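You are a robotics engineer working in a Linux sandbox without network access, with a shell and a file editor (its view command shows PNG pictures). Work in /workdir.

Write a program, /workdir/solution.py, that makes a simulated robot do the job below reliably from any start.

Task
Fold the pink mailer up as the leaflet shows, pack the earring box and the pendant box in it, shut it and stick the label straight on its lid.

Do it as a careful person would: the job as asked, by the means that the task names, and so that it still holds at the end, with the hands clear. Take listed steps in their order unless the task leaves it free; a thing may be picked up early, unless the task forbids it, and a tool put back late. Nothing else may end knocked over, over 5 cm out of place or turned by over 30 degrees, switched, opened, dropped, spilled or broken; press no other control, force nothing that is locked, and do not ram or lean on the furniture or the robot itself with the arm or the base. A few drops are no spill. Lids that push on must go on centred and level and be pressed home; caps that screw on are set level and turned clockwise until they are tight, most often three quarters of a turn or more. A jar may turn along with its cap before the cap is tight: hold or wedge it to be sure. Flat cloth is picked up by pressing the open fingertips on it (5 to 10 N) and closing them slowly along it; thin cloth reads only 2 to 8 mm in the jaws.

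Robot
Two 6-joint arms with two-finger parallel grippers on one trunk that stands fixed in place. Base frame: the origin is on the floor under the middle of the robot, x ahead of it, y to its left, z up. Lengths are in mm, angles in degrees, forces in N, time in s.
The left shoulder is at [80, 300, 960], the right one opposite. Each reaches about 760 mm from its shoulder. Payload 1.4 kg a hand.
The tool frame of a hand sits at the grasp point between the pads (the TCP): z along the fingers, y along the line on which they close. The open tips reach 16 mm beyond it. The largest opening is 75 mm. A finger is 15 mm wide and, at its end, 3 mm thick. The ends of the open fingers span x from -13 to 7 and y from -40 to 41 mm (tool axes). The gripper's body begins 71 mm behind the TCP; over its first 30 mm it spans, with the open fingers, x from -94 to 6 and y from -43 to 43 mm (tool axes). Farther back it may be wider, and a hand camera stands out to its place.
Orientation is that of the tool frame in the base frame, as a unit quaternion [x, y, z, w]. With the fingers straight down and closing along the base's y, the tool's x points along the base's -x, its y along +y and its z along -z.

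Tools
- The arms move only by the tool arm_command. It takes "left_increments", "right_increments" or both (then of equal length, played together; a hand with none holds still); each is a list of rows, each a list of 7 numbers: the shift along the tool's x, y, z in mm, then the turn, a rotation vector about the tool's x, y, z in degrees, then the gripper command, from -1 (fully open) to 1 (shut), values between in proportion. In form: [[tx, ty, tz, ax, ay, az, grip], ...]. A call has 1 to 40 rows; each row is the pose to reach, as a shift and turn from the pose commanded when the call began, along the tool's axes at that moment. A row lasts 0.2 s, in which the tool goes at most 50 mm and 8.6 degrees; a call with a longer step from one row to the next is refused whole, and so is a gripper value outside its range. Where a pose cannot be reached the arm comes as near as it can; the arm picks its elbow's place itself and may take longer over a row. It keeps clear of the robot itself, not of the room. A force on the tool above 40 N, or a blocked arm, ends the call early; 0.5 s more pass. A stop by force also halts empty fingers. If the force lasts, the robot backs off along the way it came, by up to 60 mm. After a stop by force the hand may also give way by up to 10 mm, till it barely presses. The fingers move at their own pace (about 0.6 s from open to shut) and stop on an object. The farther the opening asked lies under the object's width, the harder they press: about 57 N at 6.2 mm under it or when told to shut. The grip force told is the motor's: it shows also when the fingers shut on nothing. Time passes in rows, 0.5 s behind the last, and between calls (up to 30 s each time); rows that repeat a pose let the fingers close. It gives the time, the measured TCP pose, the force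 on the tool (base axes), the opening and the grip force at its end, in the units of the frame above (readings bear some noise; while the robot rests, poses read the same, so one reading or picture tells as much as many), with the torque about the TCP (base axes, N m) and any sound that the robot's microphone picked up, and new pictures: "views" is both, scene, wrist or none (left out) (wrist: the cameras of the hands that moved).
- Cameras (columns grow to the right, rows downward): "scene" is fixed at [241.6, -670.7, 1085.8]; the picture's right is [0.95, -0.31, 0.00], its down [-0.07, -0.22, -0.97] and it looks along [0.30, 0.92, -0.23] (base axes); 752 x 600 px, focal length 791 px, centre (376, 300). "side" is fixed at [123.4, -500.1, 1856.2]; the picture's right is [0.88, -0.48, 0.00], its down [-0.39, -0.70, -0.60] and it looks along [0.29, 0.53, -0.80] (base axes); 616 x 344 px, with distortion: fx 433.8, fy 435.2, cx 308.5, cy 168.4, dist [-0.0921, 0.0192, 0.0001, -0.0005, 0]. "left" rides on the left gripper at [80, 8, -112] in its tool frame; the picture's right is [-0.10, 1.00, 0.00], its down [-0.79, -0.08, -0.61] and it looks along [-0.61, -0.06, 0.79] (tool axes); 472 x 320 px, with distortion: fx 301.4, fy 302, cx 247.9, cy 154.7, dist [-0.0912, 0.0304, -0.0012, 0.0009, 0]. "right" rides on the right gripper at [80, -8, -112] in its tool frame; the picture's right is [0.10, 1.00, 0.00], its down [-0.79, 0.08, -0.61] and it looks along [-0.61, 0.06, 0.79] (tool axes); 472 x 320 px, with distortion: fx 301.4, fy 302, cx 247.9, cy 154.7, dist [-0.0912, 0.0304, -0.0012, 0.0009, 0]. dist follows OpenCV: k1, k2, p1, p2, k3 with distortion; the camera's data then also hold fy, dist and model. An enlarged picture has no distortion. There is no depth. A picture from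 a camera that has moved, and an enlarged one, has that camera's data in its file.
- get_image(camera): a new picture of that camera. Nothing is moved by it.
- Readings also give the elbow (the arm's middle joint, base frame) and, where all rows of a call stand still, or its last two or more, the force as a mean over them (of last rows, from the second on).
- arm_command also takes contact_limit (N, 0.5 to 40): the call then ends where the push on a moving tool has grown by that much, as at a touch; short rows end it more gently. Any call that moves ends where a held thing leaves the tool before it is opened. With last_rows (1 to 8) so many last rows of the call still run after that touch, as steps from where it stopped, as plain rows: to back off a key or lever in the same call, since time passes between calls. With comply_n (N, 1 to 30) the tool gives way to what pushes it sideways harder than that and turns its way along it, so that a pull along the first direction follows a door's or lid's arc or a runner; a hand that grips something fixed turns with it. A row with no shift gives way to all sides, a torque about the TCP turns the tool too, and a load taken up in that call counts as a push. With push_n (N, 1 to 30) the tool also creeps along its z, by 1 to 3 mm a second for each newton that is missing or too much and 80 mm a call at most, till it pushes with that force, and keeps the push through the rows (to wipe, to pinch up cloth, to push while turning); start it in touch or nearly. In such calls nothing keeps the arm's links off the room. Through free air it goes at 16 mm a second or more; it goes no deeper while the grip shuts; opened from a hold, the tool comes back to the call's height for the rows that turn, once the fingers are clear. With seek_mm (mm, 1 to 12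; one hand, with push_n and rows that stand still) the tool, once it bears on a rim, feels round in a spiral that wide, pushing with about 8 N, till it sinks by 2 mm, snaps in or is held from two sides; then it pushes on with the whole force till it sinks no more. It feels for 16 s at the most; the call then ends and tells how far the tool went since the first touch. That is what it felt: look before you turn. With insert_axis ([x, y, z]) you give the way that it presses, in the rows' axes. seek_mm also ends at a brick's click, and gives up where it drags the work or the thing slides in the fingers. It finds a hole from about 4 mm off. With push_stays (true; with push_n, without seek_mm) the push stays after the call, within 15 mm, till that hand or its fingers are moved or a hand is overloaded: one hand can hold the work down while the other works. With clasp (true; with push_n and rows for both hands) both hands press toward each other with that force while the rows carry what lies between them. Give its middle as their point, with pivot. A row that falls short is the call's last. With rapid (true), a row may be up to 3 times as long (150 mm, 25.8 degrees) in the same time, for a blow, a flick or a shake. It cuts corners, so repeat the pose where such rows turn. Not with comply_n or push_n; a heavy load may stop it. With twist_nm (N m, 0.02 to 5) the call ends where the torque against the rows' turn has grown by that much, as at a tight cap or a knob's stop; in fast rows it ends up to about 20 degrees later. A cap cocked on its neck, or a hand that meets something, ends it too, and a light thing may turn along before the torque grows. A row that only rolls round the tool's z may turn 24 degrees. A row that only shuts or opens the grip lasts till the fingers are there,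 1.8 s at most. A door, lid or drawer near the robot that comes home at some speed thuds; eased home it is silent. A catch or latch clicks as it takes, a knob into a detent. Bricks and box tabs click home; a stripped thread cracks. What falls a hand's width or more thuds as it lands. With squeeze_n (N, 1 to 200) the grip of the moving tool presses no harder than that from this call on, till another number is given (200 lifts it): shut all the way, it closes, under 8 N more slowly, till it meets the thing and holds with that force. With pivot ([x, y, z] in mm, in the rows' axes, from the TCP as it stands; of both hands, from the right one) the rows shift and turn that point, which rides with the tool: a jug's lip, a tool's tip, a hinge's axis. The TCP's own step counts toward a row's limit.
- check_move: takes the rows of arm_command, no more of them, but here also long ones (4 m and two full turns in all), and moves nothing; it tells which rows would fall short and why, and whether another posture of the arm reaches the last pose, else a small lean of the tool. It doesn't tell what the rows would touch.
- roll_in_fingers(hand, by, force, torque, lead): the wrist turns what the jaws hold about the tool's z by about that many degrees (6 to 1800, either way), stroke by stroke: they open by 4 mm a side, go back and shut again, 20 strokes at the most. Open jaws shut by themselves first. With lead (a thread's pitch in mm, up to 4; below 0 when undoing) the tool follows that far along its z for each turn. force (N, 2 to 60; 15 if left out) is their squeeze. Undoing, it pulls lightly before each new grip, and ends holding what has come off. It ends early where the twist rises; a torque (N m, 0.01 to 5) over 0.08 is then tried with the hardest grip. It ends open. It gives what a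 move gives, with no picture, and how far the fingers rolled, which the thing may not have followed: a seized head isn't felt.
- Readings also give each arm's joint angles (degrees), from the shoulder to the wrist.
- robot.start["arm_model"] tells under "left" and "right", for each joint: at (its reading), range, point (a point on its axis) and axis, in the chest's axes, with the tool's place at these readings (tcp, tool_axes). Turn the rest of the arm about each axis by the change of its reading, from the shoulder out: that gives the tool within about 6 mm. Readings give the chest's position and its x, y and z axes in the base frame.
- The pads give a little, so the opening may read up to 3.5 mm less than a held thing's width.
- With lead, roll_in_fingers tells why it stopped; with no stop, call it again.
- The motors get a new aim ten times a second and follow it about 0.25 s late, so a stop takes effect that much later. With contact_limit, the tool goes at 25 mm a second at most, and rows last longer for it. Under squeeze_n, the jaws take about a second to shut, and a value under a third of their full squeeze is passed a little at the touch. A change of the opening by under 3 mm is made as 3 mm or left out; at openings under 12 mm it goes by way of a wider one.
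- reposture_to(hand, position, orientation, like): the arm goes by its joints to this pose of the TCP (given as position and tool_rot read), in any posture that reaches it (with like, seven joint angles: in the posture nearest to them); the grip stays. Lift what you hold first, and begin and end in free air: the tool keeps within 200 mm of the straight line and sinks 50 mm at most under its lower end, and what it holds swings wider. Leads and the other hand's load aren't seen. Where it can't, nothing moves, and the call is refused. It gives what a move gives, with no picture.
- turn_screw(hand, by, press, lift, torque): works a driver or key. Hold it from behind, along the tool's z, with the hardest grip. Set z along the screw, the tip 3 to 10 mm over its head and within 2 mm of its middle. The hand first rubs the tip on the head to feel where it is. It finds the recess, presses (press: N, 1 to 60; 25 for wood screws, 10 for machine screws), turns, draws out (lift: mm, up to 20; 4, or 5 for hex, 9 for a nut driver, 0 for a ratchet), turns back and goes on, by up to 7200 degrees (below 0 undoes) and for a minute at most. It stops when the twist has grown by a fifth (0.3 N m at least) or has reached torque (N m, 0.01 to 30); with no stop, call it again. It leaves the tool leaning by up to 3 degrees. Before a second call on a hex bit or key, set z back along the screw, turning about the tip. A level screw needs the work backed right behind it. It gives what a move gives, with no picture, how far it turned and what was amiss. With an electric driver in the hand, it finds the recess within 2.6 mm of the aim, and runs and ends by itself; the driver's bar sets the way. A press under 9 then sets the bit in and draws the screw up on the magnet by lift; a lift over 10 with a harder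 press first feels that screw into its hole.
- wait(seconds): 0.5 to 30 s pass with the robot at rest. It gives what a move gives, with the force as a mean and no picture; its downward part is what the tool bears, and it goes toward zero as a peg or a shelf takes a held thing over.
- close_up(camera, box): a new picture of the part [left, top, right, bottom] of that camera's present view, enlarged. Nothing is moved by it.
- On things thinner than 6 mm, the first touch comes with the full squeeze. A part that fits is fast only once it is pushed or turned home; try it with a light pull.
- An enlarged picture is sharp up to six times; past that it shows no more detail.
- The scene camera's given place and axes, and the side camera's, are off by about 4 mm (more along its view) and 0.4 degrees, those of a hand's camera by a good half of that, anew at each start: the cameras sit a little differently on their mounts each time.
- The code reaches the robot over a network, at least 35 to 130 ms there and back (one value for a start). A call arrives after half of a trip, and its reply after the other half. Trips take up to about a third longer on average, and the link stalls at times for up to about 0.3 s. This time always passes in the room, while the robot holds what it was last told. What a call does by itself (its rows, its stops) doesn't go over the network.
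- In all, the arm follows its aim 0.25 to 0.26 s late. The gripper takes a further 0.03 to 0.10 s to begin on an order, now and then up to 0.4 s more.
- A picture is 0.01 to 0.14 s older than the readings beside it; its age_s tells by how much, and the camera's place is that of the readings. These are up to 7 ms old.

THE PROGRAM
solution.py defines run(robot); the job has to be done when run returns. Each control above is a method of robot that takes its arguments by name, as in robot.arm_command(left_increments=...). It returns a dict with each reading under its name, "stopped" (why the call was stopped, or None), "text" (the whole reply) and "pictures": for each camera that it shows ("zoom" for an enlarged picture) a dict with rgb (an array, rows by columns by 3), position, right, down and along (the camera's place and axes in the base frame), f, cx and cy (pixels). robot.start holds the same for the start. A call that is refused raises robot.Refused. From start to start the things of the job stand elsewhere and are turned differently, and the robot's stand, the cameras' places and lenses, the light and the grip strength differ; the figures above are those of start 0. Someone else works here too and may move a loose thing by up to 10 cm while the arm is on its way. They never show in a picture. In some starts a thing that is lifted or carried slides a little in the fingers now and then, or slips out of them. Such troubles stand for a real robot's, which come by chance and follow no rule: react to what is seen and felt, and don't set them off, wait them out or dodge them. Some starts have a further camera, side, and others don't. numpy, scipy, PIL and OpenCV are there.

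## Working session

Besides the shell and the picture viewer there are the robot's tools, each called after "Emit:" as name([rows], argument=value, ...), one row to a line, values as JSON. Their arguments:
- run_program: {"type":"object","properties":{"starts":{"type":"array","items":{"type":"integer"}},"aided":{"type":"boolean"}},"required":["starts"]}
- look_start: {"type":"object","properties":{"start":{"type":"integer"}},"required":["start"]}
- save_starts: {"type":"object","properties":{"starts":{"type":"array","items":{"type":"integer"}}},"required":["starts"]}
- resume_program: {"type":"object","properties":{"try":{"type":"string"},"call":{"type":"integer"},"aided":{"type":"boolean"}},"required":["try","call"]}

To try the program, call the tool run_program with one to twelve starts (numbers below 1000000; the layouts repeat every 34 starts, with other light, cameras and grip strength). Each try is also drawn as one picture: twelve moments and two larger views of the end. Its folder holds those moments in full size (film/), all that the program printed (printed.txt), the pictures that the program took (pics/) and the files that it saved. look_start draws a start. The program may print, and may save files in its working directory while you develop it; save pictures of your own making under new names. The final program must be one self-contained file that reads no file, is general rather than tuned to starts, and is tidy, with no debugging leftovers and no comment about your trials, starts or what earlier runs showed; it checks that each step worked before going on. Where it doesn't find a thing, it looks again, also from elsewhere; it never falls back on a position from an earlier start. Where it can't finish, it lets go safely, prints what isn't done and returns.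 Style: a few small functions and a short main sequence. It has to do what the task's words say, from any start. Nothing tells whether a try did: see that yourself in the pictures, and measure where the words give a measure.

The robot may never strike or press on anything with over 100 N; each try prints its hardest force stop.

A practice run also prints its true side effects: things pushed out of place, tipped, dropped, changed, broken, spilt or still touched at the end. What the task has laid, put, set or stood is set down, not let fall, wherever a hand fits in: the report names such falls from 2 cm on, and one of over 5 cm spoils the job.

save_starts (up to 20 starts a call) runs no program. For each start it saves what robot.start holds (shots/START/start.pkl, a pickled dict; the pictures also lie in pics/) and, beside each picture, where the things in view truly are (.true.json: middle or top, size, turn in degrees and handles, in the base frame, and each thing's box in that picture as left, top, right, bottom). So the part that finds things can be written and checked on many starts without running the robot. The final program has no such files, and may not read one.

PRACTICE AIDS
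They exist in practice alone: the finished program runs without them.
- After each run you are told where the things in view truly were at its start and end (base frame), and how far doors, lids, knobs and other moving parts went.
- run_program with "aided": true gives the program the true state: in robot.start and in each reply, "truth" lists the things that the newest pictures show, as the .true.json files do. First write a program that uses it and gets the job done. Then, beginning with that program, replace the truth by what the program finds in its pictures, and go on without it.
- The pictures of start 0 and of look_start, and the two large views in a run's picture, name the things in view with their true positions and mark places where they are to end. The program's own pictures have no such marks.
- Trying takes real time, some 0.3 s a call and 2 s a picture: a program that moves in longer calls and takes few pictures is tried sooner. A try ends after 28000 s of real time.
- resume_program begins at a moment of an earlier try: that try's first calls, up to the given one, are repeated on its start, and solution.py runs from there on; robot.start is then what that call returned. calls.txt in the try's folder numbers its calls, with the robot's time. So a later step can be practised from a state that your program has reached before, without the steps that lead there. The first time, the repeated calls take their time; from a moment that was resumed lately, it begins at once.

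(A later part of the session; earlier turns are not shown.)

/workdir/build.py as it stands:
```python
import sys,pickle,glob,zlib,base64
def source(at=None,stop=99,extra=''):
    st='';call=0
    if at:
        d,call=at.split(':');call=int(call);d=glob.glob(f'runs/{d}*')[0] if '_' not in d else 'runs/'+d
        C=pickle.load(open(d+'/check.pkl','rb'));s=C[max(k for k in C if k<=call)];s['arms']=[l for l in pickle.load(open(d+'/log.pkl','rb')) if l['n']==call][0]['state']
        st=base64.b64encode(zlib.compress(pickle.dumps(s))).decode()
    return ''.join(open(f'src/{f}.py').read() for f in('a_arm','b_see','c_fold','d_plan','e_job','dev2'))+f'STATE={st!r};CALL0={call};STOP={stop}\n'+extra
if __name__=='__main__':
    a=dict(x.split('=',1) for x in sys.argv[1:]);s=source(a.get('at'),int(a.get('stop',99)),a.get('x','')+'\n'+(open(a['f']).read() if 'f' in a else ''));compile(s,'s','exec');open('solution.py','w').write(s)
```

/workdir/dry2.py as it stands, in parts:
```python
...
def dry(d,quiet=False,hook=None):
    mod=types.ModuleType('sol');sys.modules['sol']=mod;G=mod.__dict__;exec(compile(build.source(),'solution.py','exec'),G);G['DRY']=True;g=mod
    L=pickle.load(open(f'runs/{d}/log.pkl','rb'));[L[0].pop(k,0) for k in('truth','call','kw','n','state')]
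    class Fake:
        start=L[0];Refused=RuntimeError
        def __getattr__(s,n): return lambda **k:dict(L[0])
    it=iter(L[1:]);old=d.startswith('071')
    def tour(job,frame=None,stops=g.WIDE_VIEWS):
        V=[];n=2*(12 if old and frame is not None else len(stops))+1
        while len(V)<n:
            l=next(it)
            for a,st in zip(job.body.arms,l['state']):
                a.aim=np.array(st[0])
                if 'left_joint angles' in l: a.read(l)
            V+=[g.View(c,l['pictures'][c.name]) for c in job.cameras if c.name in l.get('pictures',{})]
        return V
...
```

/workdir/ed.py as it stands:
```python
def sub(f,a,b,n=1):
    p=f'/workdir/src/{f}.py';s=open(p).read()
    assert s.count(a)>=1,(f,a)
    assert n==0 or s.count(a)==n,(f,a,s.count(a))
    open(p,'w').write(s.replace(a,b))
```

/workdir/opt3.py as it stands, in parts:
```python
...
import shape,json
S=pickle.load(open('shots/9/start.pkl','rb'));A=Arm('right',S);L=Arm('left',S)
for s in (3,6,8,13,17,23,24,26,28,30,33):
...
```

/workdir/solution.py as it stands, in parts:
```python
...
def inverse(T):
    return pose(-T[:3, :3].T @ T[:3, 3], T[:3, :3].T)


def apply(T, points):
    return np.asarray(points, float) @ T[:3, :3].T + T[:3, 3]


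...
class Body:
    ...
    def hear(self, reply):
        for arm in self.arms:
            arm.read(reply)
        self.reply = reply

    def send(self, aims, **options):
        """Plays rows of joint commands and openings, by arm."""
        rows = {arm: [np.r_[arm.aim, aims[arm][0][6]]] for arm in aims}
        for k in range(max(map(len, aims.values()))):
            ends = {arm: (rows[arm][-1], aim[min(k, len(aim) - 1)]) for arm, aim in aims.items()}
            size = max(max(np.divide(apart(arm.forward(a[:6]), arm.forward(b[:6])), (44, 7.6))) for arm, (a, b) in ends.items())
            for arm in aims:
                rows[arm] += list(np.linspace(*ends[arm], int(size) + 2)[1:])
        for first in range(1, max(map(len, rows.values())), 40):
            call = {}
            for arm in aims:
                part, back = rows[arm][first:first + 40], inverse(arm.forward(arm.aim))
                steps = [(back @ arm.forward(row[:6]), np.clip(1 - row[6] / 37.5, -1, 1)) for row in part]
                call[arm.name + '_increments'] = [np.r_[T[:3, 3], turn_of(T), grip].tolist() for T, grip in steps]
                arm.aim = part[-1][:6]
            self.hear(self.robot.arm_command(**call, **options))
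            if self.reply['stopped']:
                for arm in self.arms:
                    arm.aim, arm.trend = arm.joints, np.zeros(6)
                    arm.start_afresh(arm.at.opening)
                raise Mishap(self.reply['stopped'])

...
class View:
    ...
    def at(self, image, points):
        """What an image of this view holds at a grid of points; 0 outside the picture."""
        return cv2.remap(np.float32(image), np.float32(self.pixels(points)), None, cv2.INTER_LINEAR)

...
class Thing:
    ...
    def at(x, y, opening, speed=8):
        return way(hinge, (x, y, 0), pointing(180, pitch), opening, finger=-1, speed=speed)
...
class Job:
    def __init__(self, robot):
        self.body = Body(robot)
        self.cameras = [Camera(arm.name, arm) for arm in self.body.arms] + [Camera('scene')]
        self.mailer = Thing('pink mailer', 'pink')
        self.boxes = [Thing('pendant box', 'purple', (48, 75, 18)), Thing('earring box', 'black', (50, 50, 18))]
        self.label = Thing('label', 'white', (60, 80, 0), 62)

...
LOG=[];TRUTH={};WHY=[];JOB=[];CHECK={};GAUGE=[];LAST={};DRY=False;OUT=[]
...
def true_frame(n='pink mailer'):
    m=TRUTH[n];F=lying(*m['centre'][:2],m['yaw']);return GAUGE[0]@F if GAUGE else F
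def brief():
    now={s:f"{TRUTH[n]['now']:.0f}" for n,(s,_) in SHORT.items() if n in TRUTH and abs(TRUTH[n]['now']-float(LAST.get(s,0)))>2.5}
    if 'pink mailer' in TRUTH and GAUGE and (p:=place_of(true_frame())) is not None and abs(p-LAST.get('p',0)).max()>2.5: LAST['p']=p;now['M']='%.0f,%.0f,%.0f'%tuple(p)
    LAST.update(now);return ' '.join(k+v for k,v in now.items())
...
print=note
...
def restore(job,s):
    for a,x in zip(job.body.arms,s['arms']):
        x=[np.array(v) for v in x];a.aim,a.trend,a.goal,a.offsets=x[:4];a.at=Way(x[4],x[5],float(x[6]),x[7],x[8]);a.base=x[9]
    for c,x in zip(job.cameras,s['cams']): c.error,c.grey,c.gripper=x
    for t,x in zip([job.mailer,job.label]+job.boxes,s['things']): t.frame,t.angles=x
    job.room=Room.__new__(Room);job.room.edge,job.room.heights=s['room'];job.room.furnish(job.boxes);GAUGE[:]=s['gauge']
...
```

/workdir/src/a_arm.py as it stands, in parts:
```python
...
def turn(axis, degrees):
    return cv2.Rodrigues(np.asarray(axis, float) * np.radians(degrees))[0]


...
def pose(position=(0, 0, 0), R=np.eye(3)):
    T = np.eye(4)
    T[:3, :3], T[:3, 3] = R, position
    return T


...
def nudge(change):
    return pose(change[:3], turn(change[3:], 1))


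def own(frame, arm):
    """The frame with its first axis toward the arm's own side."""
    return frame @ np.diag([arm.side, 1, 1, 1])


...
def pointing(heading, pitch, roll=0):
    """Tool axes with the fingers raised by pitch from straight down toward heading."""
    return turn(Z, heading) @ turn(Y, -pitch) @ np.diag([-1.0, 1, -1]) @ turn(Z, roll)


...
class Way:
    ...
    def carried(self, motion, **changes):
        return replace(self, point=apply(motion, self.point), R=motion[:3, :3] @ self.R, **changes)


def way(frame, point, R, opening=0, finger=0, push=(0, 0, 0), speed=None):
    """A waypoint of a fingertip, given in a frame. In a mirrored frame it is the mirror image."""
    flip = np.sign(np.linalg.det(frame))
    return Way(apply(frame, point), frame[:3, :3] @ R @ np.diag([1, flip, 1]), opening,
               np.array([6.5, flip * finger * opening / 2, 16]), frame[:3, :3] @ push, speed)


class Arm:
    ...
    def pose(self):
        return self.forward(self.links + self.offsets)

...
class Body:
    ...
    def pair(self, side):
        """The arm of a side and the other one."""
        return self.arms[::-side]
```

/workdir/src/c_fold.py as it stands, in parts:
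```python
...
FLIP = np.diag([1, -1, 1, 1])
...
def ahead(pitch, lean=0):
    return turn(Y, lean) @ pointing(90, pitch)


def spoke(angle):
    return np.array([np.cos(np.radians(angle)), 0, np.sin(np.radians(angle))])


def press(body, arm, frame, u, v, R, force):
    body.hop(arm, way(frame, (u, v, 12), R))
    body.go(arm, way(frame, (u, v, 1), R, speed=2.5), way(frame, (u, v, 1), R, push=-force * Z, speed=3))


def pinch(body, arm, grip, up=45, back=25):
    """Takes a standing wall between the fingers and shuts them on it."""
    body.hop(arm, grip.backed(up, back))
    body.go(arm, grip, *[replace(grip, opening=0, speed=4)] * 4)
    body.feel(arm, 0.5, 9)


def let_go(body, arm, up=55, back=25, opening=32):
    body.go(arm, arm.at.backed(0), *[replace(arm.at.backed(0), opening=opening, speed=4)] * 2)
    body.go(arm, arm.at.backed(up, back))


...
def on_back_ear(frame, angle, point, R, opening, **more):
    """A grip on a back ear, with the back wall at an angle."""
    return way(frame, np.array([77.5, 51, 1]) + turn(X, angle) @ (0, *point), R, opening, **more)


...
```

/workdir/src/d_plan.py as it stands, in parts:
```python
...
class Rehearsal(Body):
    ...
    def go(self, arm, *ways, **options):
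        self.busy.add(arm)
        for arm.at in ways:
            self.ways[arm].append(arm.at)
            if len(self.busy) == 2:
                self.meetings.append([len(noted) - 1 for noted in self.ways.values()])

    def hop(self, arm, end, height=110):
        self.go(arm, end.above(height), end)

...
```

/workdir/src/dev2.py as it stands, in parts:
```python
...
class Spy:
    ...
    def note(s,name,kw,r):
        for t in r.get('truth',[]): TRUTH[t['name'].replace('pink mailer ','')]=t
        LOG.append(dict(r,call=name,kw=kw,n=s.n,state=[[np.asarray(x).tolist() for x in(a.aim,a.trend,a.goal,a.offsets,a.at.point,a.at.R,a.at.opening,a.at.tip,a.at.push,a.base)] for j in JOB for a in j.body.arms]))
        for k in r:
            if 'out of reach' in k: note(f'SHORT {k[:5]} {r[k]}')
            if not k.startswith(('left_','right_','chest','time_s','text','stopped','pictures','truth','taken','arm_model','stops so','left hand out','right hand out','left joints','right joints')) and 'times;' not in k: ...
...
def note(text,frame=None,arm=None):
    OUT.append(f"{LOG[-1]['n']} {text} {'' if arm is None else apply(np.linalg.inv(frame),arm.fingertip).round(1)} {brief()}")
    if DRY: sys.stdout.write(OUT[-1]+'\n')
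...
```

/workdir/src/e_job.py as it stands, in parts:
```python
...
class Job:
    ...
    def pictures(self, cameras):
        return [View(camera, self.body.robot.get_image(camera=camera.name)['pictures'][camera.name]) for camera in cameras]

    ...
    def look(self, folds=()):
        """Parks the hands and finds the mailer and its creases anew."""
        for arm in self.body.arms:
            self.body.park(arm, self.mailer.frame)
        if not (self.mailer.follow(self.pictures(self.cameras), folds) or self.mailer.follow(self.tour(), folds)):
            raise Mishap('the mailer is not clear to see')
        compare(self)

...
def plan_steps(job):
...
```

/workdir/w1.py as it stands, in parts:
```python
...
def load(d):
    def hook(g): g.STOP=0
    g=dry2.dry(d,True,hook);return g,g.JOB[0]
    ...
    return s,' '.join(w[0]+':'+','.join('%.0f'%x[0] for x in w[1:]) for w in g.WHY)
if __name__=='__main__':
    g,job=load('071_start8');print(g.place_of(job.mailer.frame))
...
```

```bash
cd /workdir && cat > tr.py <<'EOF'
"""python tr.py RUN from to : fingertips in the true mailer frame per call"""
import sys,pickle,types,glob,numpy as np,build
def module():
    mod=types.ModuleType('sol');sys.modules['sol']=mod;exec(compile(build.source(),'solution.py','exec'),mod.__dict__);return mod
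def replay(d,g=None):
    g=g or module();L=pickle.load(open(f'runs/{d}/log.pkl','rb'));C=pickle.load(open(f'runs/{d}/check.pkl','rb'))
    job=g.Job(types.SimpleNamespace(start=dict(pickle.load(open('shots/9/start.pkl','rb')),**L[0])));g.LOG.append({'n':0})
    for l in L[1:]:
        for t in l.get('truth',[]): g.TRUTH[t['name'].replace('pink mailer ','')]=t
        k=[k for k in C if k<=l['n']]
        if 'left_joint angles' in l: job.body.hear(l)
        if k: g.restore(job,dict(C[max(k)],arms=l['state']));yield g,job,l
if __name__=='__main__':
    for g,job,l in replay(sys.argv[1]):
        b=g.brief()
        if int(sys.argv[2])<=l['n']<=int(sys.argv[3]):
            F=g.inverse(g.true_frame(*sys.argv[4:]))
            print(l['n'],l['call'][:3],*[f"{a.name[0]}{g.apply(F,a.fingertip).round(1)} want{g.apply(F,a.at.point).round(0)} w{a.width} g{l[a.name+'_grip_force']} f{(F[:3,:3]@l[a.name+'_wrist_force']).round(0)}" for a in job.body.arms if a.name+'_increments' in l['kw']],b,l.get('stopped') or '')
EOF
python tr.py 072_start9 61 70; python tr.py 072_start9 78 88;python tr.py 072_start9 106 109
```

```text
61 arm l[-50.8  33.7  12.3] want[-51.  35.  12.] w0.0 g37.7 f[-0.  1.  3.]  
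62 arm l[-53.3  33.3   0.1] want[-51.  35.   1.] w0.0 g37.4 f[-2. -1. 14.]  
63 arm r[134.2  71.6  15. ] want[136.  69.  10.] w0.0 g41.0 f[1. 0. 2.]  
64 arm r[125.4  68.1   1.2] want[123.  69.  -1.] w0.0 g40.7 f[ 9. -5.  3.]  
65 arm r[113.   66.3  35.2] want[116.  67.  30.] w0.0 g40.4 f[ 6. -8.  3.] rBE46 
66 arm r[138.2  67.9  32.1] want[134.  67.  35.] w0.0 g40.7 f[-1.  7. -1.] rBE20 
67 arm r[126.6  66.7   5.4] want[124.  67.   2.] w0.0 g40.8 f[ 4. -5.  3.]  
68 arm r[41.2 67.3 13.8] want[44. 69. 13.] w0.0 g41.1 f[-1.  1.  2.] rBE164 
69 arm r[42.9 65.5  6.8] want[46. 69.  4.] w0.0 g40.5 f[ 0. -3. 10.] rBE172 
70 wai  
78 arm l[-5.6 32.8 11.6] want[-5. 36. 12.] w0.0 g37.8 f[-1. -0.  2.]  
79 arm l[-4.8 35.6  0.3] want[-5. 36.  1.] w0.0 g37.5 f[-1. -1. 11.]  
80 arm r[  48.5 -118.7    9.6] want[  50. -120.   10.] w0.0 g40.9 f[1. 0. 2.]  
81 arm r[  50.7 -110.1    1.7] want[  51. -108.   -1.] w0.0 g40.9 f[ 0. -9.  5.]  
82 arm r[ 51.6 -71.2  31. ] want[ 51. -99.  36.] w0.0 g40.5 f[-1. -5.  1.] M399,17,-74 
83 arm r[  50.1 -117.3   41.1] want[  50. -117.   41.] w0.0 g40.9 f[ 0.  5. -2.]  
84 arm r[ 47.  -86.8  10.3] want[  51. -109.    2.] w0.0 g41.0 f[-0. -2.  1.]  
85 arm r[ 60.3 -11.8  10.9] want[ 52. -10.  16.] w0.0 g40.7 f[0. 0. 2.]  
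86 arm r[ 61.3 -16.3   1.7] want[ 52. -11.   4.] w0.0 g41.3 f[ 2. -2. 13.]  
87 wai  
88 arm r[ 50.1 -81.1  62.9] want[ 51. -82.  61.] w0.0 g40.5 f[ 1.  4. -2.]  
106 arm r[  51.2 -118.9   10.5] want[  51. -120.   10.] w0.0 g37.3 f[0. 1. 3.]  
107 arm r[  50.5 -110.5    1.5] want[  50. -111.   -1.] w0.0 g36.5 f[  1. -10.   5.]  
108 arm r[ 51.7 -71.5  30.5] want[  50. -100.   36.] w0.0 g37.0 f[-0. -5.  0.]  
109 arm r[  45.8 -123.5   42.4] want[  50. -118.   41.] w0.0 g37.3 f[ 0.  4. -1.]  
```

View /workdir/runs/072_start9/film.png

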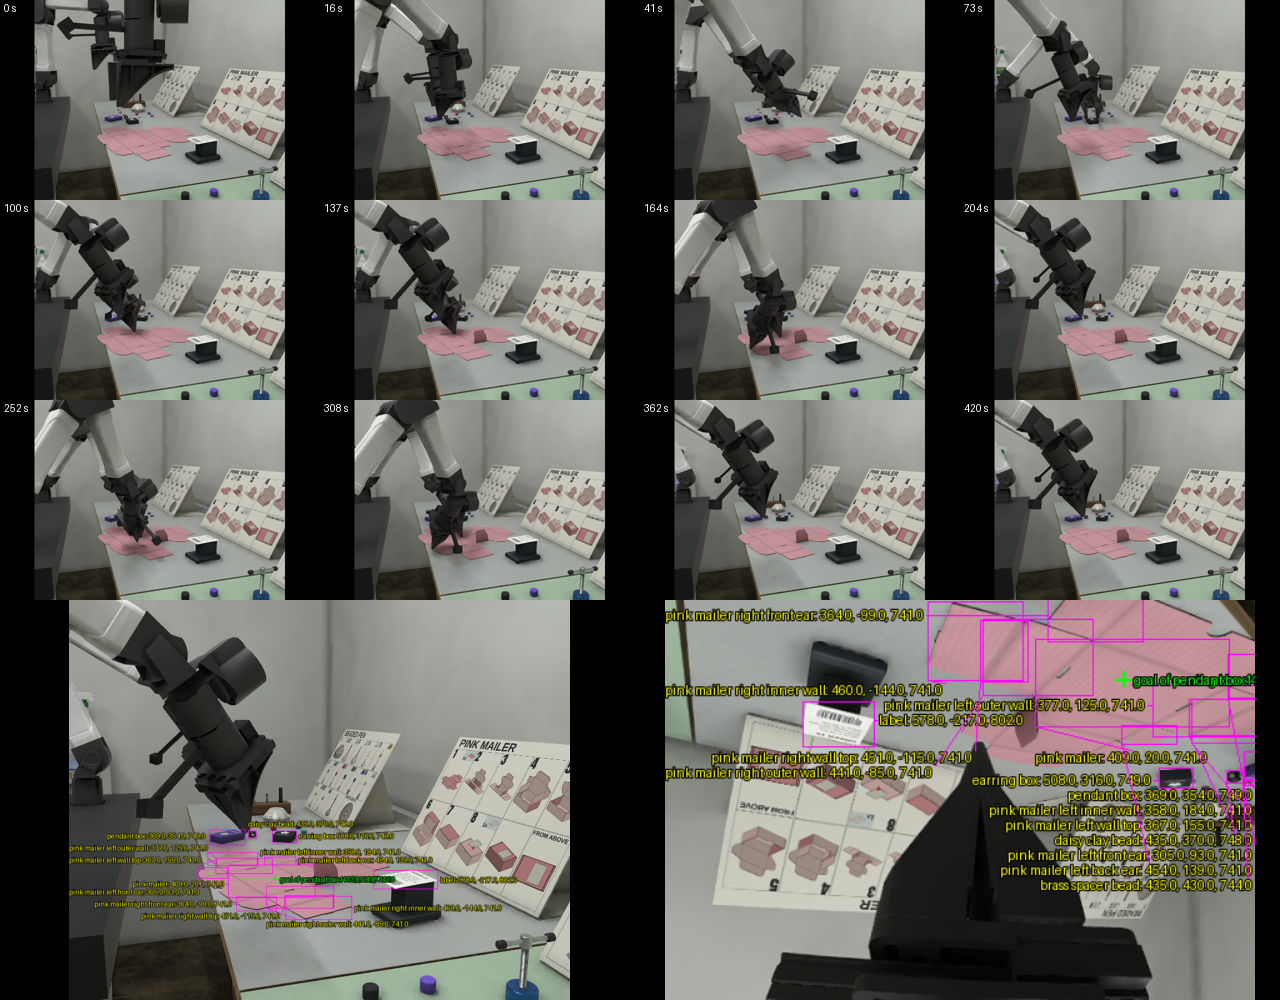

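```bash
cd /workdir && python - <<'EOF'
from ed import sub
sub('dev2','''        steps=plan_steps(job)
''','''        if 'trial' in globals(): return trial(job)
        steps=plan_steps(job)
''')
EOF
cat > x1.py <<'EOF'
def trial(job):
    body=job.body;arm,helper=body.pair(1)
    press(body, helper, own(true_frame(), helper), 5,36, pointing(170, 49), 15)
    for pitch,lean in product((42,32,22),(-12,-20,-28,-36)):
        hinge=own(true_frame(), arm) @ pose((52, -51, 0), turn(Z, -90)) @ FLIP;radius=57.3
        R = ahead(pitch, lean)
        body.hop(arm, way(hinge, (radius + 8, 0, 10), R),20 if arm.at.point[2]<800 else 110)
        body.go(arm, way(hinge, (radius + 8, 0, 2), R, speed=3), way(hinge, (radius + 7, 0, -1), R, push=-3 * Z, speed=2.5),
            *[way(hinge, (radius - 2, 0, -1), R, push=(-5.5, 0, -3), speed=2)] * 2)
        p=apply(inverse(hinge),arm.fingertip).round(1)
        body.go(arm, way(hinge, (radius - 2, 0, -1), R, push=(-3.5, 0, -3), speed=2),
            *(way(hinge, radius * spoke(a), R, push=-3.5 * spoke(a) + (a > 3) * spoke(a + 90), speed=3) for a in (3,6)))
        note(f'{pitch} {lean} {p} F={TRUTH["front wall"]["now"]}',hinge,arm)
        body.go(arm, way(hinge, (radius + 14) * spoke(8), R, speed=6))
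        if TRUTH["front wall"]["now"]>0.5:
            note('stays %s'%TRUTH["front wall"]["now"])
EOF
python build.py at=072_start9:77 f=x1.py
```

```text
(no output)
```

Emit:
resume_program(try="072_start9", call=77, aided=true)

```text
start 9: the program ran to its end; ended at 255 s after 50 calls; force stops 0; side effects: mailer is still touched; picture: runs/073_start9/film.png
truly, at the start (base frame, mm): pink mailer middle [398.0, 17.0, 741.0], turned -76.0 degrees; earring box middle [448.0, 272.0, 749.0], turned 8.0 degrees; pink mailer inside top [402.0, 18.0, 742.0], turned -76.0 degrees; pendant box middle [369.0, 354.0, 749.0], turned 118.0 degrees; label middle [578.0, -217.0, 802.0], turned -81.0 degrees; black clay slug middle [435.0, -420.0, 747.0], turned -90.0 degrees; white clay slug middle [435.0, -485.0, 747.0], turned -90.0 degrees; pink mailer left inner wall middle [355.0, 183.0, 741.0], turned to -0.0 degrees (shut 90.0, open 0.0); pink mailer left front ear middle [297.0, 95.0, 741.0], turned to -0.0 degrees (shut 90.0, open 0.0); pink mailer left wall top middle [363.0, 154.0, 741.0], turned to -0.0 degrees (shut 90.0, open 0.0); pink mailer left outer wall middle [370.0, 124.0, 741.0], turned to -0.0 degrees (shut 90.0, open 0.0); purple clay slug middle [505.0, -425.0, 747.0], turned -90.0 degrees; pink clay slug middle [505.0, -490.0, 747.0], turned -90.0 degrees; pink mailer left back ear middle [449.0, 134.0, 741.0], turned to 0.0 degrees (shut 90.0, open 0.0); pink mailer front wall middle [321.0, -3.0, 741.0], turned to 0.0 degrees (shut 90.0, open 0.0); daisy clay bead middle [435.0, 370.0, 748.0], turned -90.0 degrees
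truly, at the end (base frame, mm): pink mailer middle [419.0, 23.0, 741.0], turned -69.0 degrees; earring box middle [508.0, 316.0, 749.0], turned -28.0 degrees; pink mailer inside top [423.0, 25.0, 742.0], turned -69.0 degrees; pendant box middle [369.0, 354.0, 749.0], turned 118.0 degrees; label middle [578.0, -217.0, 802.0], turned -81.0 degrees; pink mailer front wall middle [345.0, -5.0, 741.0], turned to 0.0 degrees (shut 90.0, open 0.0); pink mailer back wall middle [494.0, 52.0, 741.0], turned to 0.0 degrees (shut 90.0, open 0.0); pink mailer right front ear middle [381.0, -98.0, 741.0], turned to 0.1 degrees (shut 90.0, open 0.0); pink mailer right back ear middle [519.0, -20.0, 763.0], turned to 95.1 degrees (shut 90.0, open 0.0); pink mailer left outer wall middle [380.0, 126.0, 741.0], turned to 0.2 degrees (shut 90.0, open 0.0); pink mailer left back ear middle [457.0, 145.0, 741.0], turned to 0.0 degrees (shut 90.0, open 0.0); pink mailer right outer wall middle [458.0, -79.0, 741.0], turned to 0.0 degrees (shut 90.0, open 0.0); pink mailer left front ear middle [310.0, 90.0, 741.0], turned to 0.5 degrees (shut 90.0, open 0.0); pink mailer left wall top middle [369.0, 156.0, 741.0], turned to -0.0 degrees (shut 90.0, open 0.0); pink mailer lid middle [568.0, 80.0, 741.0], turned to 0.0 degrees (shut 90.0, open 0.0); pink mailer right wall top middle [469.0, -109.0, 741.0], turned to 0.0 degrees (shut 90.0, open 0.0)
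truly, parts that move: pink mailer left inner wall turns from 90 (shut) to 0 (open) degrees: -0 at the start, -0 to -0 on the way, -0 at the end; pink mailer left front ear turns from 90 (shut) to 0 (open) degrees: -0 at the start, -0 to 0.5 on the way, 0.5 at the end; pink mailer left wall top turns from 90 (shut) to 0 (open) degrees: -0 at the start, -0 to -0 on the way, -0 at the end; pink mailer left outer wall turns from 90 (shut) to 0 (open) degrees: -0 at the start, -0 to 0.2 on the way, 0.2 at the end; pink mailer left back ear turns from 90 (shut) to 0 (open) degrees: 0 at the start, 0 to 0 on the way, 0 at the end; pink mailer front wall turns from 90 (shut) to 0 (open) degrees: 0 at the start, 0 to 4.4 on the way, 0 at the end; pink mailer right wall top turns from 90 (shut) to 0 (open) degrees: -0 at the start, -0 to -0 on the way, 0 at the end; pink mailer right inner wall turns from 90 (shut) to 0 (open) degrees: -0 at the start, -0 to -0 on the way, 0 at the end
126 22 -36 [45.7 -1.1  3.3] F=-0.0 [47.6 -1.4  4.9] M417,23,-68
```

```bash
cd /workdir && cat runs/073*/notes.txt
```

```text
77 go  
82 42 -12 [54.4 -0.8  1.5] F=4.4 [54.4 -0.7  6.6] F4 rBE95 M401,18,-73
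83 stays 0.6  F1
86 42 -20 [59.9 -0.6  1.4] F=3.1 [59.9 -0.3  5.2] 
90 42 -28 [58.8  0.8  1.9] F=-0.0 [49.5  1.2  6.1] 
94 42 -36 [20.1  4.6  3.4] F=-0.0 [34.4  2.3  5.2] 
98 32 -12 [57.4 -1.4  1.2] F=3.0 [56.6 -1.2  5.9] M404,18,-72
99 stays 1.0  
102 32 -20 [59.1 -0.2  1.6] F=2.6 [59.6 -0.2  4.5] 
103 stays 0.7  
106 32 -28 [52.8 -1.6  2.1] F=-0.0 [45.3 -0.7  5.2] M410,20,-71
110 32 -36 [35.2  2.2  2.7] F=-0.0 [36.3  1.9  5. ] 
114 22 -12 [57.4 -1.6  1. ] F=0.8 [57.7 -0.4  3.1] 
115 stays 1.2  
118 22 -20 [58.8 -0.   1.3] F=2.7 [59.3  0.5  5.2] 
119 stays 1.0  
122 22 -28 [59.6  0.   1.2] F=2.0 [60.1  1.2  4.4] 
126 22 -36 [45.7 -1.1  3.3] F=-0.0 [47.6 -1.4  4.9] M417,23,-68
```

```bash
cd /workdir && cat > x1.py <<'EOF'
def trial(job):
    body=job.body;arm,helper=body.pair(1)
    press(body, helper, own(true_frame(), helper), 5,36, pointing(170, 49), 22)
    for pitch,lean,N in list(product((42,22),(-12,-6,0),(3.5,5))):
        hinge=own(true_frame(), arm) @ pose((52, -51, 0), turn(Z, -90)) @ FLIP;radius=57.3
        R = ahead(pitch, lean)
        body.hop(arm, way(hinge, (radius + 8, 0, 10), R),20 if arm.at.point[2]<800 else 110)
        body.go(arm, way(hinge, (radius + 8, 0, 2), R, speed=3), way(hinge, (radius + 7, 0, -1), R, push=-3 * Z, speed=2.5),
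            *[way(hinge, (radius - 2, 0, -1), R, push=(-5.5, 0, -3), speed=2)] * 2)
        p=apply(inverse(hinge),arm.fingertip).round(1);F=[]
        body.go(arm, way(hinge, (radius - 2, 0, -1), R, push=(-N, 0, -3), speed=2),
            *(way(hinge, radius * spoke(a), R, push=-N * spoke(a) + (a > 3) * spoke(a + 90), speed=3) for a in (3,12)))
        note(f'{pitch} {lean} {N} {p} F={TRUTH["front wall"]["now"]} {body.reply["left_wrist_force"]}',hinge,arm)
        body.go(arm, way(hinge, (radius + 14) * spoke(12), R, speed=6))
        if TRUTH["front wall"]["now"]>0.3:
            body.go(arm, way(hinge,(radius-10,0,14),R),way(hinge,(radius-10,0,1),R,push=-3*Z,speed=3),way(hinge,(radius-10,0,14),R))
EOF
python build.py at=072_start9:77 f=x1.py
```

```text
(no output)
```

Emit:
resume_program(try="072_start9", call=77, aided=true)

```text
start 9: the program ran to its end; ended at 284 s after 57 calls; force stops 0; side effects: mailer is still touched; picture: runs/074_start9/film.png
truly, at the start (base frame, mm): pink mailer middle [398.0, 17.0, 741.0], turned -76.0 degrees; earring box middle [448.0, 272.0, 749.0], turned 8.0 degrees; pink mailer inside top [402.0, 18.0, 742.0], turned -76.0 degrees; pendant box middle [369.0, 354.0, 749.0], turned 118.0 degrees; label middle [578.0, -217.0, 802.0], turned -81.0 degrees; black clay slug middle [435.0, -420.0, 747.0], turned -90.0 degrees; white clay slug middle [435.0, -485.0, 747.0], turned -90.0 degrees; pink mailer left inner wall middle [355.0, 183.0, 741.0], turned to -0.0 degrees (shut 90.0, open 0.0); pink mailer left front ear middle [297.0, 95.0, 741.0], turned to -0.0 degrees (shut 90.0, open 0.0); pink mailer left wall top middle [363.0, 154.0, 741.0], turned to -0.0 degrees (shut 90.0, open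 0.0); pink mailer left outer wall middle [370.0, 124.0, 741.0], turned to -0.0 degrees (shut 90.0, open 0.0); purple clay slug middle [505.0, -425.0, 747.0], turned -90.0 degrees; pink clay slug middle [505.0, -490.0, 747.0], turned -90.0 degrees; pink mailer left back ear middle [449.0, 134.0, 741.0], turned to 0.0 degrees (shut 90.0, open 0.0); pink mailer front wall middle [321.0, -3.0, 741.0], turned to 0.0 degrees (shut 90.0, open 0.0); daisy clay bead middle [435.0, 370.0, 748.0], turned -90.0 degrees
truly, at the end (base frame, mm): pink mailer middle [435.0, 30.0, 741.0], turned -62.0 degrees; earring box middle [508.0, 316.0, 749.0], turned -28.0 degrees; pink mailer inside top [438.0, 32.0, 742.0], turned -62.0 degrees; pendant box middle [369.0, 354.0, 749.0], turned 118.0 degrees; label middle [578.0, -217.0, 802.0], turned -81.0 degrees; pink mailer right front ear middle [413.0, -95.0, 741.0], turned to 0.2 degrees (shut 90.0, open 0.0); pink mailer front wall middle [364.0, -7.0, 741.0], turned to 0.0 degrees (shut 90.0, open 0.0); pink mailer back wall middle [506.0, 67.0, 741.0], turned to 0.0 degrees (shut 90.0, open 0.0); pink mailer left outer wall middle [384.0, 127.0, 741.0], turned to 0.1 degrees (shut 90.0, open 0.0); pink mailer right back ear middle [540.0, -1.0, 763.0], turned to 95.0 degrees (shut 90.0, open 0.0); pink mailer right outer wall middle [486.0, -67.0, 741.0], turned to 0.0 degrees (shut 90.0, open 0.0); pink mailer left front ear middle [319.0, 83.0, 741.0], turned to 0.0 degrees (shut 90.0, open 0.0); pink mailer left back ear middle [457.0, 156.0, 741.0], turned to 0.0 degrees (shut 90.0, open 0.0); pink mailer left wall top middle [369.0, 155.0, 741.0], turned to -0.0 degrees (shut 90.0, open 0.0); pink mailer right wall top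 middle [501.0, -95.0, 741.0], turned to 0.0 degrees (shut 90.0, open 0.0); pink mailer right inner wall middle [515.0, -122.0, 741.0], turned to 0.0 degrees (shut 90.0, open 0.0)
truly, parts that move: pink mailer left inner wall turns from 90 (shut) to 0 (open) degrees: -0 at the start, -0 to -0 on the way, -0 at the end; pink mailer left front ear turns from 90 (shut) to 0 (open) degrees: -0 at the start, -0 to -0 on the way, 0 at the end; pink mailer left wall top turns from 90 (shut) to 0 (open) degrees: -0 at the start, -0 to -0 on the way, -0 at the end; pink mailer left outer wall turns from 90 (shut) to 0 (open) degrees: -0 at the start, -0 to 0.2 on the way, 0.1 at the end; pink mailer left back ear turns from 90 (shut) to 0 (open) degrees: 0 at the start, 0 to 0 on the way, 0 at the end; pink mailer front wall turns from 90 (shut) to 0 (open) degrees: 0 at the start, 0 to 6.9 on the way, 0 at the end; pink mailer right front ear turns from 90 (shut) to 0 (open) degrees: -0 at the start, -0 to 0.2 on the way, 0.2 at the end; pink mailer right inner wall turns from 90 (shut) to 0 (open) degrees: -0 at the start, -0 to -0 on the way, 0 at the end
132 22 0 5 [58.6 -2.7  1.3] F=0.9 [0.7, -0.1, 9.6] [11.1  2.1 27.4] M433,30,-61
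```

```bash
cd /workdir && cat runs/074*/notes.txt
```

```text
77 go  
82 42 -12 3.5 [54.6 -0.9  1.8] F=6.9 [0.2, 0.2, 10.7] [54.  -0.6  9.7] F7 rBE95 M401,17,-73
86 42 -12 5 [58.8 -0.2  1.7] F=-0.0 [1.2, 0.1, 10.4] [17.2  5.7 19.6] F-0 M404,18,-72
90 42 -6 3.5 [58.1 -0.6  1.1] F=1.1 [-0.2, -0.3, 10.2] [30.   0.1 18.3] M407,19,-71
95 42 -6 5 [58.7 -2.7  1.5] F=0.9 [-0.1, 0.2, 10.8] [14.4  3.  23.1] M411,20,-69
100 42 0 3.5 [58.9 -1.9  1.5] F=0.9 [0.6, 0.6, 11.0] [31.4  0.8 21. ] 
105 42 0 5 [56.1 -1.8  1.6] F=1.2 [0.3, -0.6, 10.2] [14.3  0.2 26.3] M417,22,-67
110 22 -12 3.5 [56.  -1.5  1.7] F=6.3 [0.8, 0.6, 10.3] [56.5 -1.3  8.8] F6
114 22 -12 5 [55.1 -2.8  1.8] F=0.1 [0.7, 1.7, 10.1] [23.5  1.9 14. ] F0 M425,25,-64
118 22 -6 3.5 [58.6 -0.6  1.5] F=1.1 [0.2, 0.9, 10.7] [27.5  2.  19.9] 
123 22 -6 5 [58.  -2.1  1.6] F=0.2 [0.6, 0.2, 9.6] [17.2  2.1 20.2] M429,27,-63
127 22 0 3.5 [57.5  0.1  1.4] F=1.1 [1.0, -0.5, 10.4] [24.3  2.7 23.4] 
132 22 0 5 [58.6 -2.7  1.3] F=0.9 [0.7, -0.1, 9.6] [11.1  2.1 27.4] M433,30,-61
```

```bash
cd /workdir && cat > x1.py <<'EOF'
def zs(): return ' '.join(f"{n}:{TRUTH[n]['centre'][2]-740.75:.1f}" for n in('pink mailer','front wall','left front ear','right front ear','left inner wall','tuck flap') if n in TRUTH)+f" {TRUTH['pink mailer']}"*0
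def trial(job):
    body=job.body;helper,arm=body.pair(1);mailer=job.mailer.frame
    pinch(body, helper, on_back_ear(own(mailer, helper), 0, (25, 12), ahead(26), 34));held=helper.at
    for h,p,r in((15,0,0),(25,0,0),(25,5,0),(25,5,8),(25,5,16),(0,0,0)):
        c=mailer@pose((78,76,0))
        body.go(helper,held.carried(c@nudge((0,0,h,-p,r,0))@inverse(c),speed=4));job.pictures(job.cameras[::2]);note(f'{h} {p} {r} '+zs())
    let_go(body,helper);job.look()
EOF
python build.py at=072_start9:77 f=x1.py
```

```text
(no output)
```

Emit:
resume_program(try="072_start9", call=77, aided=true)

```text
start 9: the program ran to its end; ended at 175 s after 27 calls; force stops 0; side effects: none; picture: runs/075_start9/film.png
truly, at the start (base frame, mm): pink mailer middle [398.0, 17.0, 741.0], turned -76.0 degrees; earring box middle [448.0, 272.0, 749.0], turned 8.0 degrees; pink mailer inside top [402.0, 18.0, 742.0], turned -76.0 degrees; pendant box middle [369.0, 354.0, 749.0], turned 118.0 degrees; label middle [578.0, -217.0, 802.0], turned -81.0 degrees; black clay slug middle [435.0, -420.0, 747.0], turned -90.0 degrees; white clay slug middle [435.0, -485.0, 747.0], turned -90.0 degrees; pink mailer left inner wall middle [355.0, 183.0, 741.0], turned to -0.0 degrees (shut 90.0, open 0.0); pink mailer left front ear middle [297.0, 95.0, 741.0], turned to -0.0 degrees (shut 90.0, open 0.0); pink mailer left wall top middle [363.0, 154.0, 741.0], turned to -0.0 degrees (shut 90.0, open 0.0); pink mailer left outer wall middle [370.0, 124.0, 741.0], turned to -0.0 degrees (shut 90.0, open 0.0); purple clay slug middle [505.0, -425.0, 747.0], turned -90.0 degrees; pink clay slug middle [505.0, -490.0, 747.0], turned -90.0 degrees; pink mailer left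 back ear middle [449.0, 134.0, 741.0], turned to 0.0 degrees (shut 90.0, open 0.0); pink mailer front wall middle [321.0, -3.0, 741.0], turned to 0.0 degrees (shut 90.0, open 0.0); daisy clay bead middle [435.0, 370.0, 748.0], turned -90.0 degrees
truly, at the end (base frame, mm): pink mailer middle [395.0, 18.0, 741.0], turned -75.0 degrees; earring box middle [508.0, 316.0, 749.0], turned -28.0 degrees; pink mailer inside top [399.0, 20.0, 742.0], turned -75.0 degrees; pendant box middle [369.0, 354.0, 749.0], turned 118.0 degrees; label middle [578.0, -217.0, 802.0], turned -81.0 degrees; pink mailer left inner wall middle [351.0, 185.0, 742.0], turned to 0.4 degrees (shut 90.0, open 0.0); pink mailer left wall top middle [359.0, 155.0, 742.0], turned to 0.5 degrees (shut 90.0, open 0.0); pink mailer right front ear middle [345.0, -99.0, 741.0], turned to -0.0 degrees (shut 90.0, open 0.0); pink mailer left outer wall middle [367.0, 125.0, 741.0], turned to 0.3 degrees (shut 90.0, open 0.0); pink mailer right inner wall middle [439.0, -148.0, 741.0], turned to 0.0 degrees (shut 90.0, open 0.0); daisy clay bead middle [435.0, 370.0, 748.0], turned -90.0 degrees; pink mailer right wall top middle [431.0, -118.0, 741.0], turned to -0.0 degrees (shut 90.0, open 0.0); pink mailer left front ear middle [293.0, 96.0, 741.0], turned to 0.4 degrees (shut 90.0, open 0.0); pink mailer left back ear middle [445.0, 136.0, 741.0], turned to 0.7 degrees (shut 90.0, open 0.0); pink mailer right outer wall middle [423.0, -88.0, 741.0], turned to -0.1 degrees (shut 90.0, open 0.0); brass spacer bead middle [435.0, 430.0, 744.0], turned -90.0 degrees
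truly, parts that move: pink mailer left inner wall turns from 90 (shut) to 0 (open) degrees: -0 at the start, -0 to 0.4 on the way, 0.4 at the end; pink mailer left front ear turns from 90 (shut) to 0 (open) degrees: -0 at the start, -0 to 0.4 on the way, 0.4 at the end; pink mailer left wall top turns from 90 (shut) to 0 (open) degrees: -0 at the start, -0 to 0.5 on the way, 0.5 at the end; pink mailer left outer wall turns from 90 (shut) to 0 (open) degrees: -0 at the start, -0 to 0.3 on the way, 0.3 at the end; pink mailer left back ear turns from 90 (shut) to 0 (open) degrees: 0 at the start, 0 to 0.7 on the way, 0.7 at the end; pink mailer front wall turns from 90 (shut) to 0 (open) degrees: 0 at the start, 0 to 0 on the way, 0 at the end; pink mailer right front ear turns from 90 (shut) to 0 (open) degrees: -0 at the start, -0 to -0 on the way, -0 at the end; pink mailer right inner wall turns from 90 (shut) to 0 (open) degrees: -0 at the start, -0 to -0 on the way, 0 at the end
104 err [ 0.2 -0.3 -0.5]
```

```bash
cd /workdir && cat runs/075*/notes.txt
```

```text
77 go  
82 15 0 0 pink mailer:6.2 front wall:7.2 left front ear:0.2 right front ear:10.2 left inner wall:0.2 tuck flap:2.2  rBE89 M390,14,-74
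85 25 0 0 pink mailer:11.2 front wall:13.2 left front ear:0.2 right front ear:19.2 left inner wall:0.2 tuck flap:6.2  
88 25 5 0 pink mailer:24.2 front wall:31.2 left front ear:0.2 right front ear:39.2 left inner wall:11.2 tuck flap:7.2  rBE85
91 25 5 8 pink mailer:21.2 front wall:29.2 left front ear:0.2 right front ear:32.2 left inner wall:16.2 tuck flap:3.2  Lid3 rBE81 M392,11,-74
94 25 5 16 pink mailer:21.2 front wall:29.2 left front ear:0.2 right front ear:33.2 left inner wall:15.2 tuck flap:3.2  rBE72
97 0 0 0 pink mailer:1.2 front wall:1.2 left front ear:0.2 right front ear:2.2 left inner wall:15.2 tuck flap:1.2  rBE89 M392,19,-74
104 fit pink 507 11  Lid0
104 err [ 0.2 -0.3 -0.5]   
```

```bash
cd /workdir && cat > x1.py <<'EOF'
def trial(job):
    body=job.body;arm,helper=body.pair(-1)
    press(body, helper, own(true_frame(), arm), -50,36, pointing(25, 42), 15)
    for pitch,lean,N in list(product((8,22,42),(-6,-12,-18),(2,3.5))):
        hinge=own(true_frame(), arm) @ pose((78.4, 70, 0));radius=47.1
        R = ahead(pitch, lean)
        body.hop(arm, way(hinge, (radius + 8, 0, 10), R),20 if arm.at.point[2]<800 else 110)
        body.go(arm, way(hinge, (radius + 8, 0, 2), R, speed=3), way(hinge, (radius + 7, 0, -1), R, push=-3 * Z, speed=2.5),
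            *[way(hinge, (radius - 2, 0, -1), R, push=(-N-1.5, 0, -3), speed=2)] * 2)
        p=apply(inverse(hinge),arm.fingertip).round(1);F=[]
        body.go(arm, way(hinge, (radius - 2, 0, -1), R, push=(-N, 0, -3), speed=2),
            *(way(hinge, radius * spoke(a), R, push=-N * spoke(a) + (a > 3) * 0.5*spoke(a + 90), speed=3) for a in (3,13)))
        note(f'{pitch} {lean} {N} {p} E={TRUTH["left back ear"]["now"]}',hinge,arm)
        body.go(arm, way(hinge, (radius + 14) * spoke(12), R, speed=6))
        if TRUTH["left back ear"]["now"]>0.3:
            body.go(arm, way(hinge,(radius-10,0,14),R),way(hinge,(radius-10,0,1),R,push=-3*Z,speed=3),way(hinge,(radius-10,0,14),R))
EOF
python build.py at=072_start9:77 f=x1.py
```

```text
(no output)
```

Emit:
resume_program(try="072_start9", call=77, aided=true)

```text
start 9: the program ran to its end; ended at 313 s after 76 calls; force stops 0; side effects: mailer is still touched; picture: runs/076_start9/film.png
truly, at the start (base frame, mm): pink mailer middle [398.0, 17.0, 741.0], turned -76.0 degrees; earring box middle [448.0, 272.0, 749.0], turned 8.0 degrees; pink mailer inside top [402.0, 18.0, 742.0], turned -76.0 degrees; pendant box middle [369.0, 354.0, 749.0], turned 118.0 degrees; label middle [578.0, -217.0, 802.0], turned -81.0 degrees; black clay slug middle [435.0, -420.0, 747.0], turned -90.0 degrees; white clay slug middle [435.0, -485.0, 747.0], turned -90.0 degrees; pink mailer left inner wall middle [355.0, 183.0, 741.0], turned to -0.0 degrees (shut 90.0, open 0.0); pink mailer left front ear middle [297.0, 95.0, 741.0], turned to -0.0 degrees (shut 90.0, open 0.0); pink mailer left wall top middle [363.0, 154.0, 741.0], turned to -0.0 degrees (shut 90.0, open 0.0); pink mailer left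 outer wall middle [370.0, 124.0, 741.0], turned to -0.0 degrees (shut 90.0, open 0.0); purple clay slug middle [505.0, -425.0, 747.0], turned -90.0 degrees; pink clay slug middle [505.0, -490.0, 747.0], turned -90.0 degrees; pink mailer left back ear middle [449.0, 134.0, 741.0], turned to 0.0 degrees (shut 90.0, open 0.0); pink mailer front wall middle [321.0, -3.0, 741.0], turned to 0.0 degrees (shut 90.0, open 0.0); daisy clay bead middle [435.0, 370.0, 748.0], turned -90.0 degrees
truly, at the end (base frame, mm): pink mailer middle [400.0, 18.0, 741.0], turned -77.0 degrees; earring box middle [508.0, 316.0, 749.0], turned -28.0 degrees; pink mailer inside top [404.0, 19.0, 742.0], turned -77.0 degrees; pendant box middle [369.0, 354.0, 749.0], turned 118.0 degrees; label middle [578.0, -217.0, 802.0], turned -81.0 degrees; pink mailer left back ear middle [453.0, 134.0, 741.0], turned to -0.0 degrees (shut 90.0, open 0.0); pink mailer right back ear middle [494.0, -38.0, 763.0], turned to 95.2 degrees (shut 90.0, open 0.0); pink mailer left wall top middle [368.0, 156.0, 741.0], turned to -0.0 degrees (shut 90.0, open 0.0); pink mailer left outer wall middle [375.0, 125.0, 741.0], turned to 0.0 degrees (shut 90.0, open 0.0); pink mailer right outer wall middle [426.0, -89.0, 741.0], turned to 0.0 degrees (shut 90.0, open 0.0); pink mailer back wall middle [478.0, 37.0, 741.0], turned to 0.0 degrees (shut 90.0, open 0.0); pink mailer left inner wall middle [361.0, 185.0, 741.0], turned to -0.0 degrees (shut 90.0, open 0.0); pink mailer right wall top middle [433.0, -119.0, 741.0], turned to -0.0 degrees (shut 90.0, open 0.0); pink mailer left lid wing middle [534.0, 147.0, 741.0], turned to 0.0 degrees (shut 90.0, open 0.0); pink mailer right front ear middle [348.0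, -98.0, 741.0], turned to 0.0 degrees (shut 90.0, open 0.0); pink mailer right inner wall middle [440.0, -149.0, 741.0], turned to -0.0 degrees (shut 90.0, open 0.0)
truly, parts that move: pink mailer left inner wall turns from 90 (shut) to 0 (open) degrees: -0 at the start, -0 to -0 on the way, -0 at the end; pink mailer left front ear turns from 90 (shut) to 0 (open) degrees: -0 at the start, -0 to -0 on the way, 0 at the end; pink mailer left wall top turns from 90 (shut) to 0 (open) degrees: -0 at the start, -0 to -0 on the way, -0 at the end; pink mailer left outer wall turns from 90 (shut) to 0 (open) degrees: -0 at the start, -0 to -0 on the way, 0 at the end; pink mailer left back ear turns from 90 (shut) to 0 (open) degrees: 0 at the start, 0 to 10.6 on the way, -0 at the end; pink mailer front wall turns from 90 (shut) to 0 (open) degrees: 0 at the start, 0 to 0 on the way, 0 at the end; pink mailer right front ear turns from 90 (shut) to 0 (open) degrees: -0 at the start, -0 to -0 on the way, 0 at the end; pink mailer right inner wall turns from 90 (shut) to 0 (open) degrees: -0 at the start, -0 to -0 on the way, -0 at the end
152 42 -18 3.5 [45.  -2.3  0.8] E=7.3 [46.4 -1.2  7. ] lBE7
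```

```bash
cd /workdir && cat runs/076*/notes.txt
```

```text
77 go  
82 8 -6 2 [46.7  0.4  0.7] E=8.9 [47.3  0.9  8. ] lBE9 rBE95 M397,16,-74
86 8 -6 3.5 [46.8 -1.9  0.8] E=9.0 [47.1 -1.4  8.6] 
90 8 -12 2 [46.8 -1.4  0.4] E=8.9 [47.6 -0.2  7.9] 
94 8 -12 3.5 [46.3 -0.2  1. ] E=9.0 [46.9  0.7  8.3] 
98 8 -18 2 [46.6  1.   0.7] E=8.8 [47.6  0.9  8.7] 
102 8 -18 3.5 [46.   0.3  1.2] E=6.3 [46.9  0.5  6.2] lBE6
106 22 -6 2 [50.9 -0.8  1.2] E=-0.0 [38.1  4.1 13.4] lBE-0
110 22 -6 3.5 [46.3 -2.4  0.7] E=8.5 [46.7 -1.8  7.6] lBE8
114 22 -12 2 [46.7 -0.5  0.7] E=0.4 [41.6  5.  12.2] lBE0
119 22 -12 3.5 [46.5 -0.9  0.5] E=8.8 [46.4 -0.6  8.1] lBE9
123 22 -18 2 [47.  -0.1  1.1] E=10.6 [46.9  1.  10.6] 
127 22 -18 3.5 [46.4 -0.2  1.1] E=9.3 [46.9  0.4  8.9] 
131 42 -6 2 [52.  -1.1  0.5] E=1.0 [39.4  5.3 14.4] lBE1
136 42 -6 3.5 [46.5 -3.5  0.2] E=9.4 [46.5 -2.5  8.1] lBE9
140 42 -12 2 [51.  -2.4  0.3] E=-0.0 [38.   5.7 14.4] lBE-0
144 42 -12 3.5 [45.4 -3.5  0.1] E=10.1 [45.6 -1.7  9.3] lBE10
148 42 -18 2 [54.  -3.3  0.5] E=0.0 [37.7  5.3 13.1] lBE0
152 42 -18 3.5 [45.  -2.3  0.8] E=7.3 [46.4 -1.2  7. ] lBE7
```

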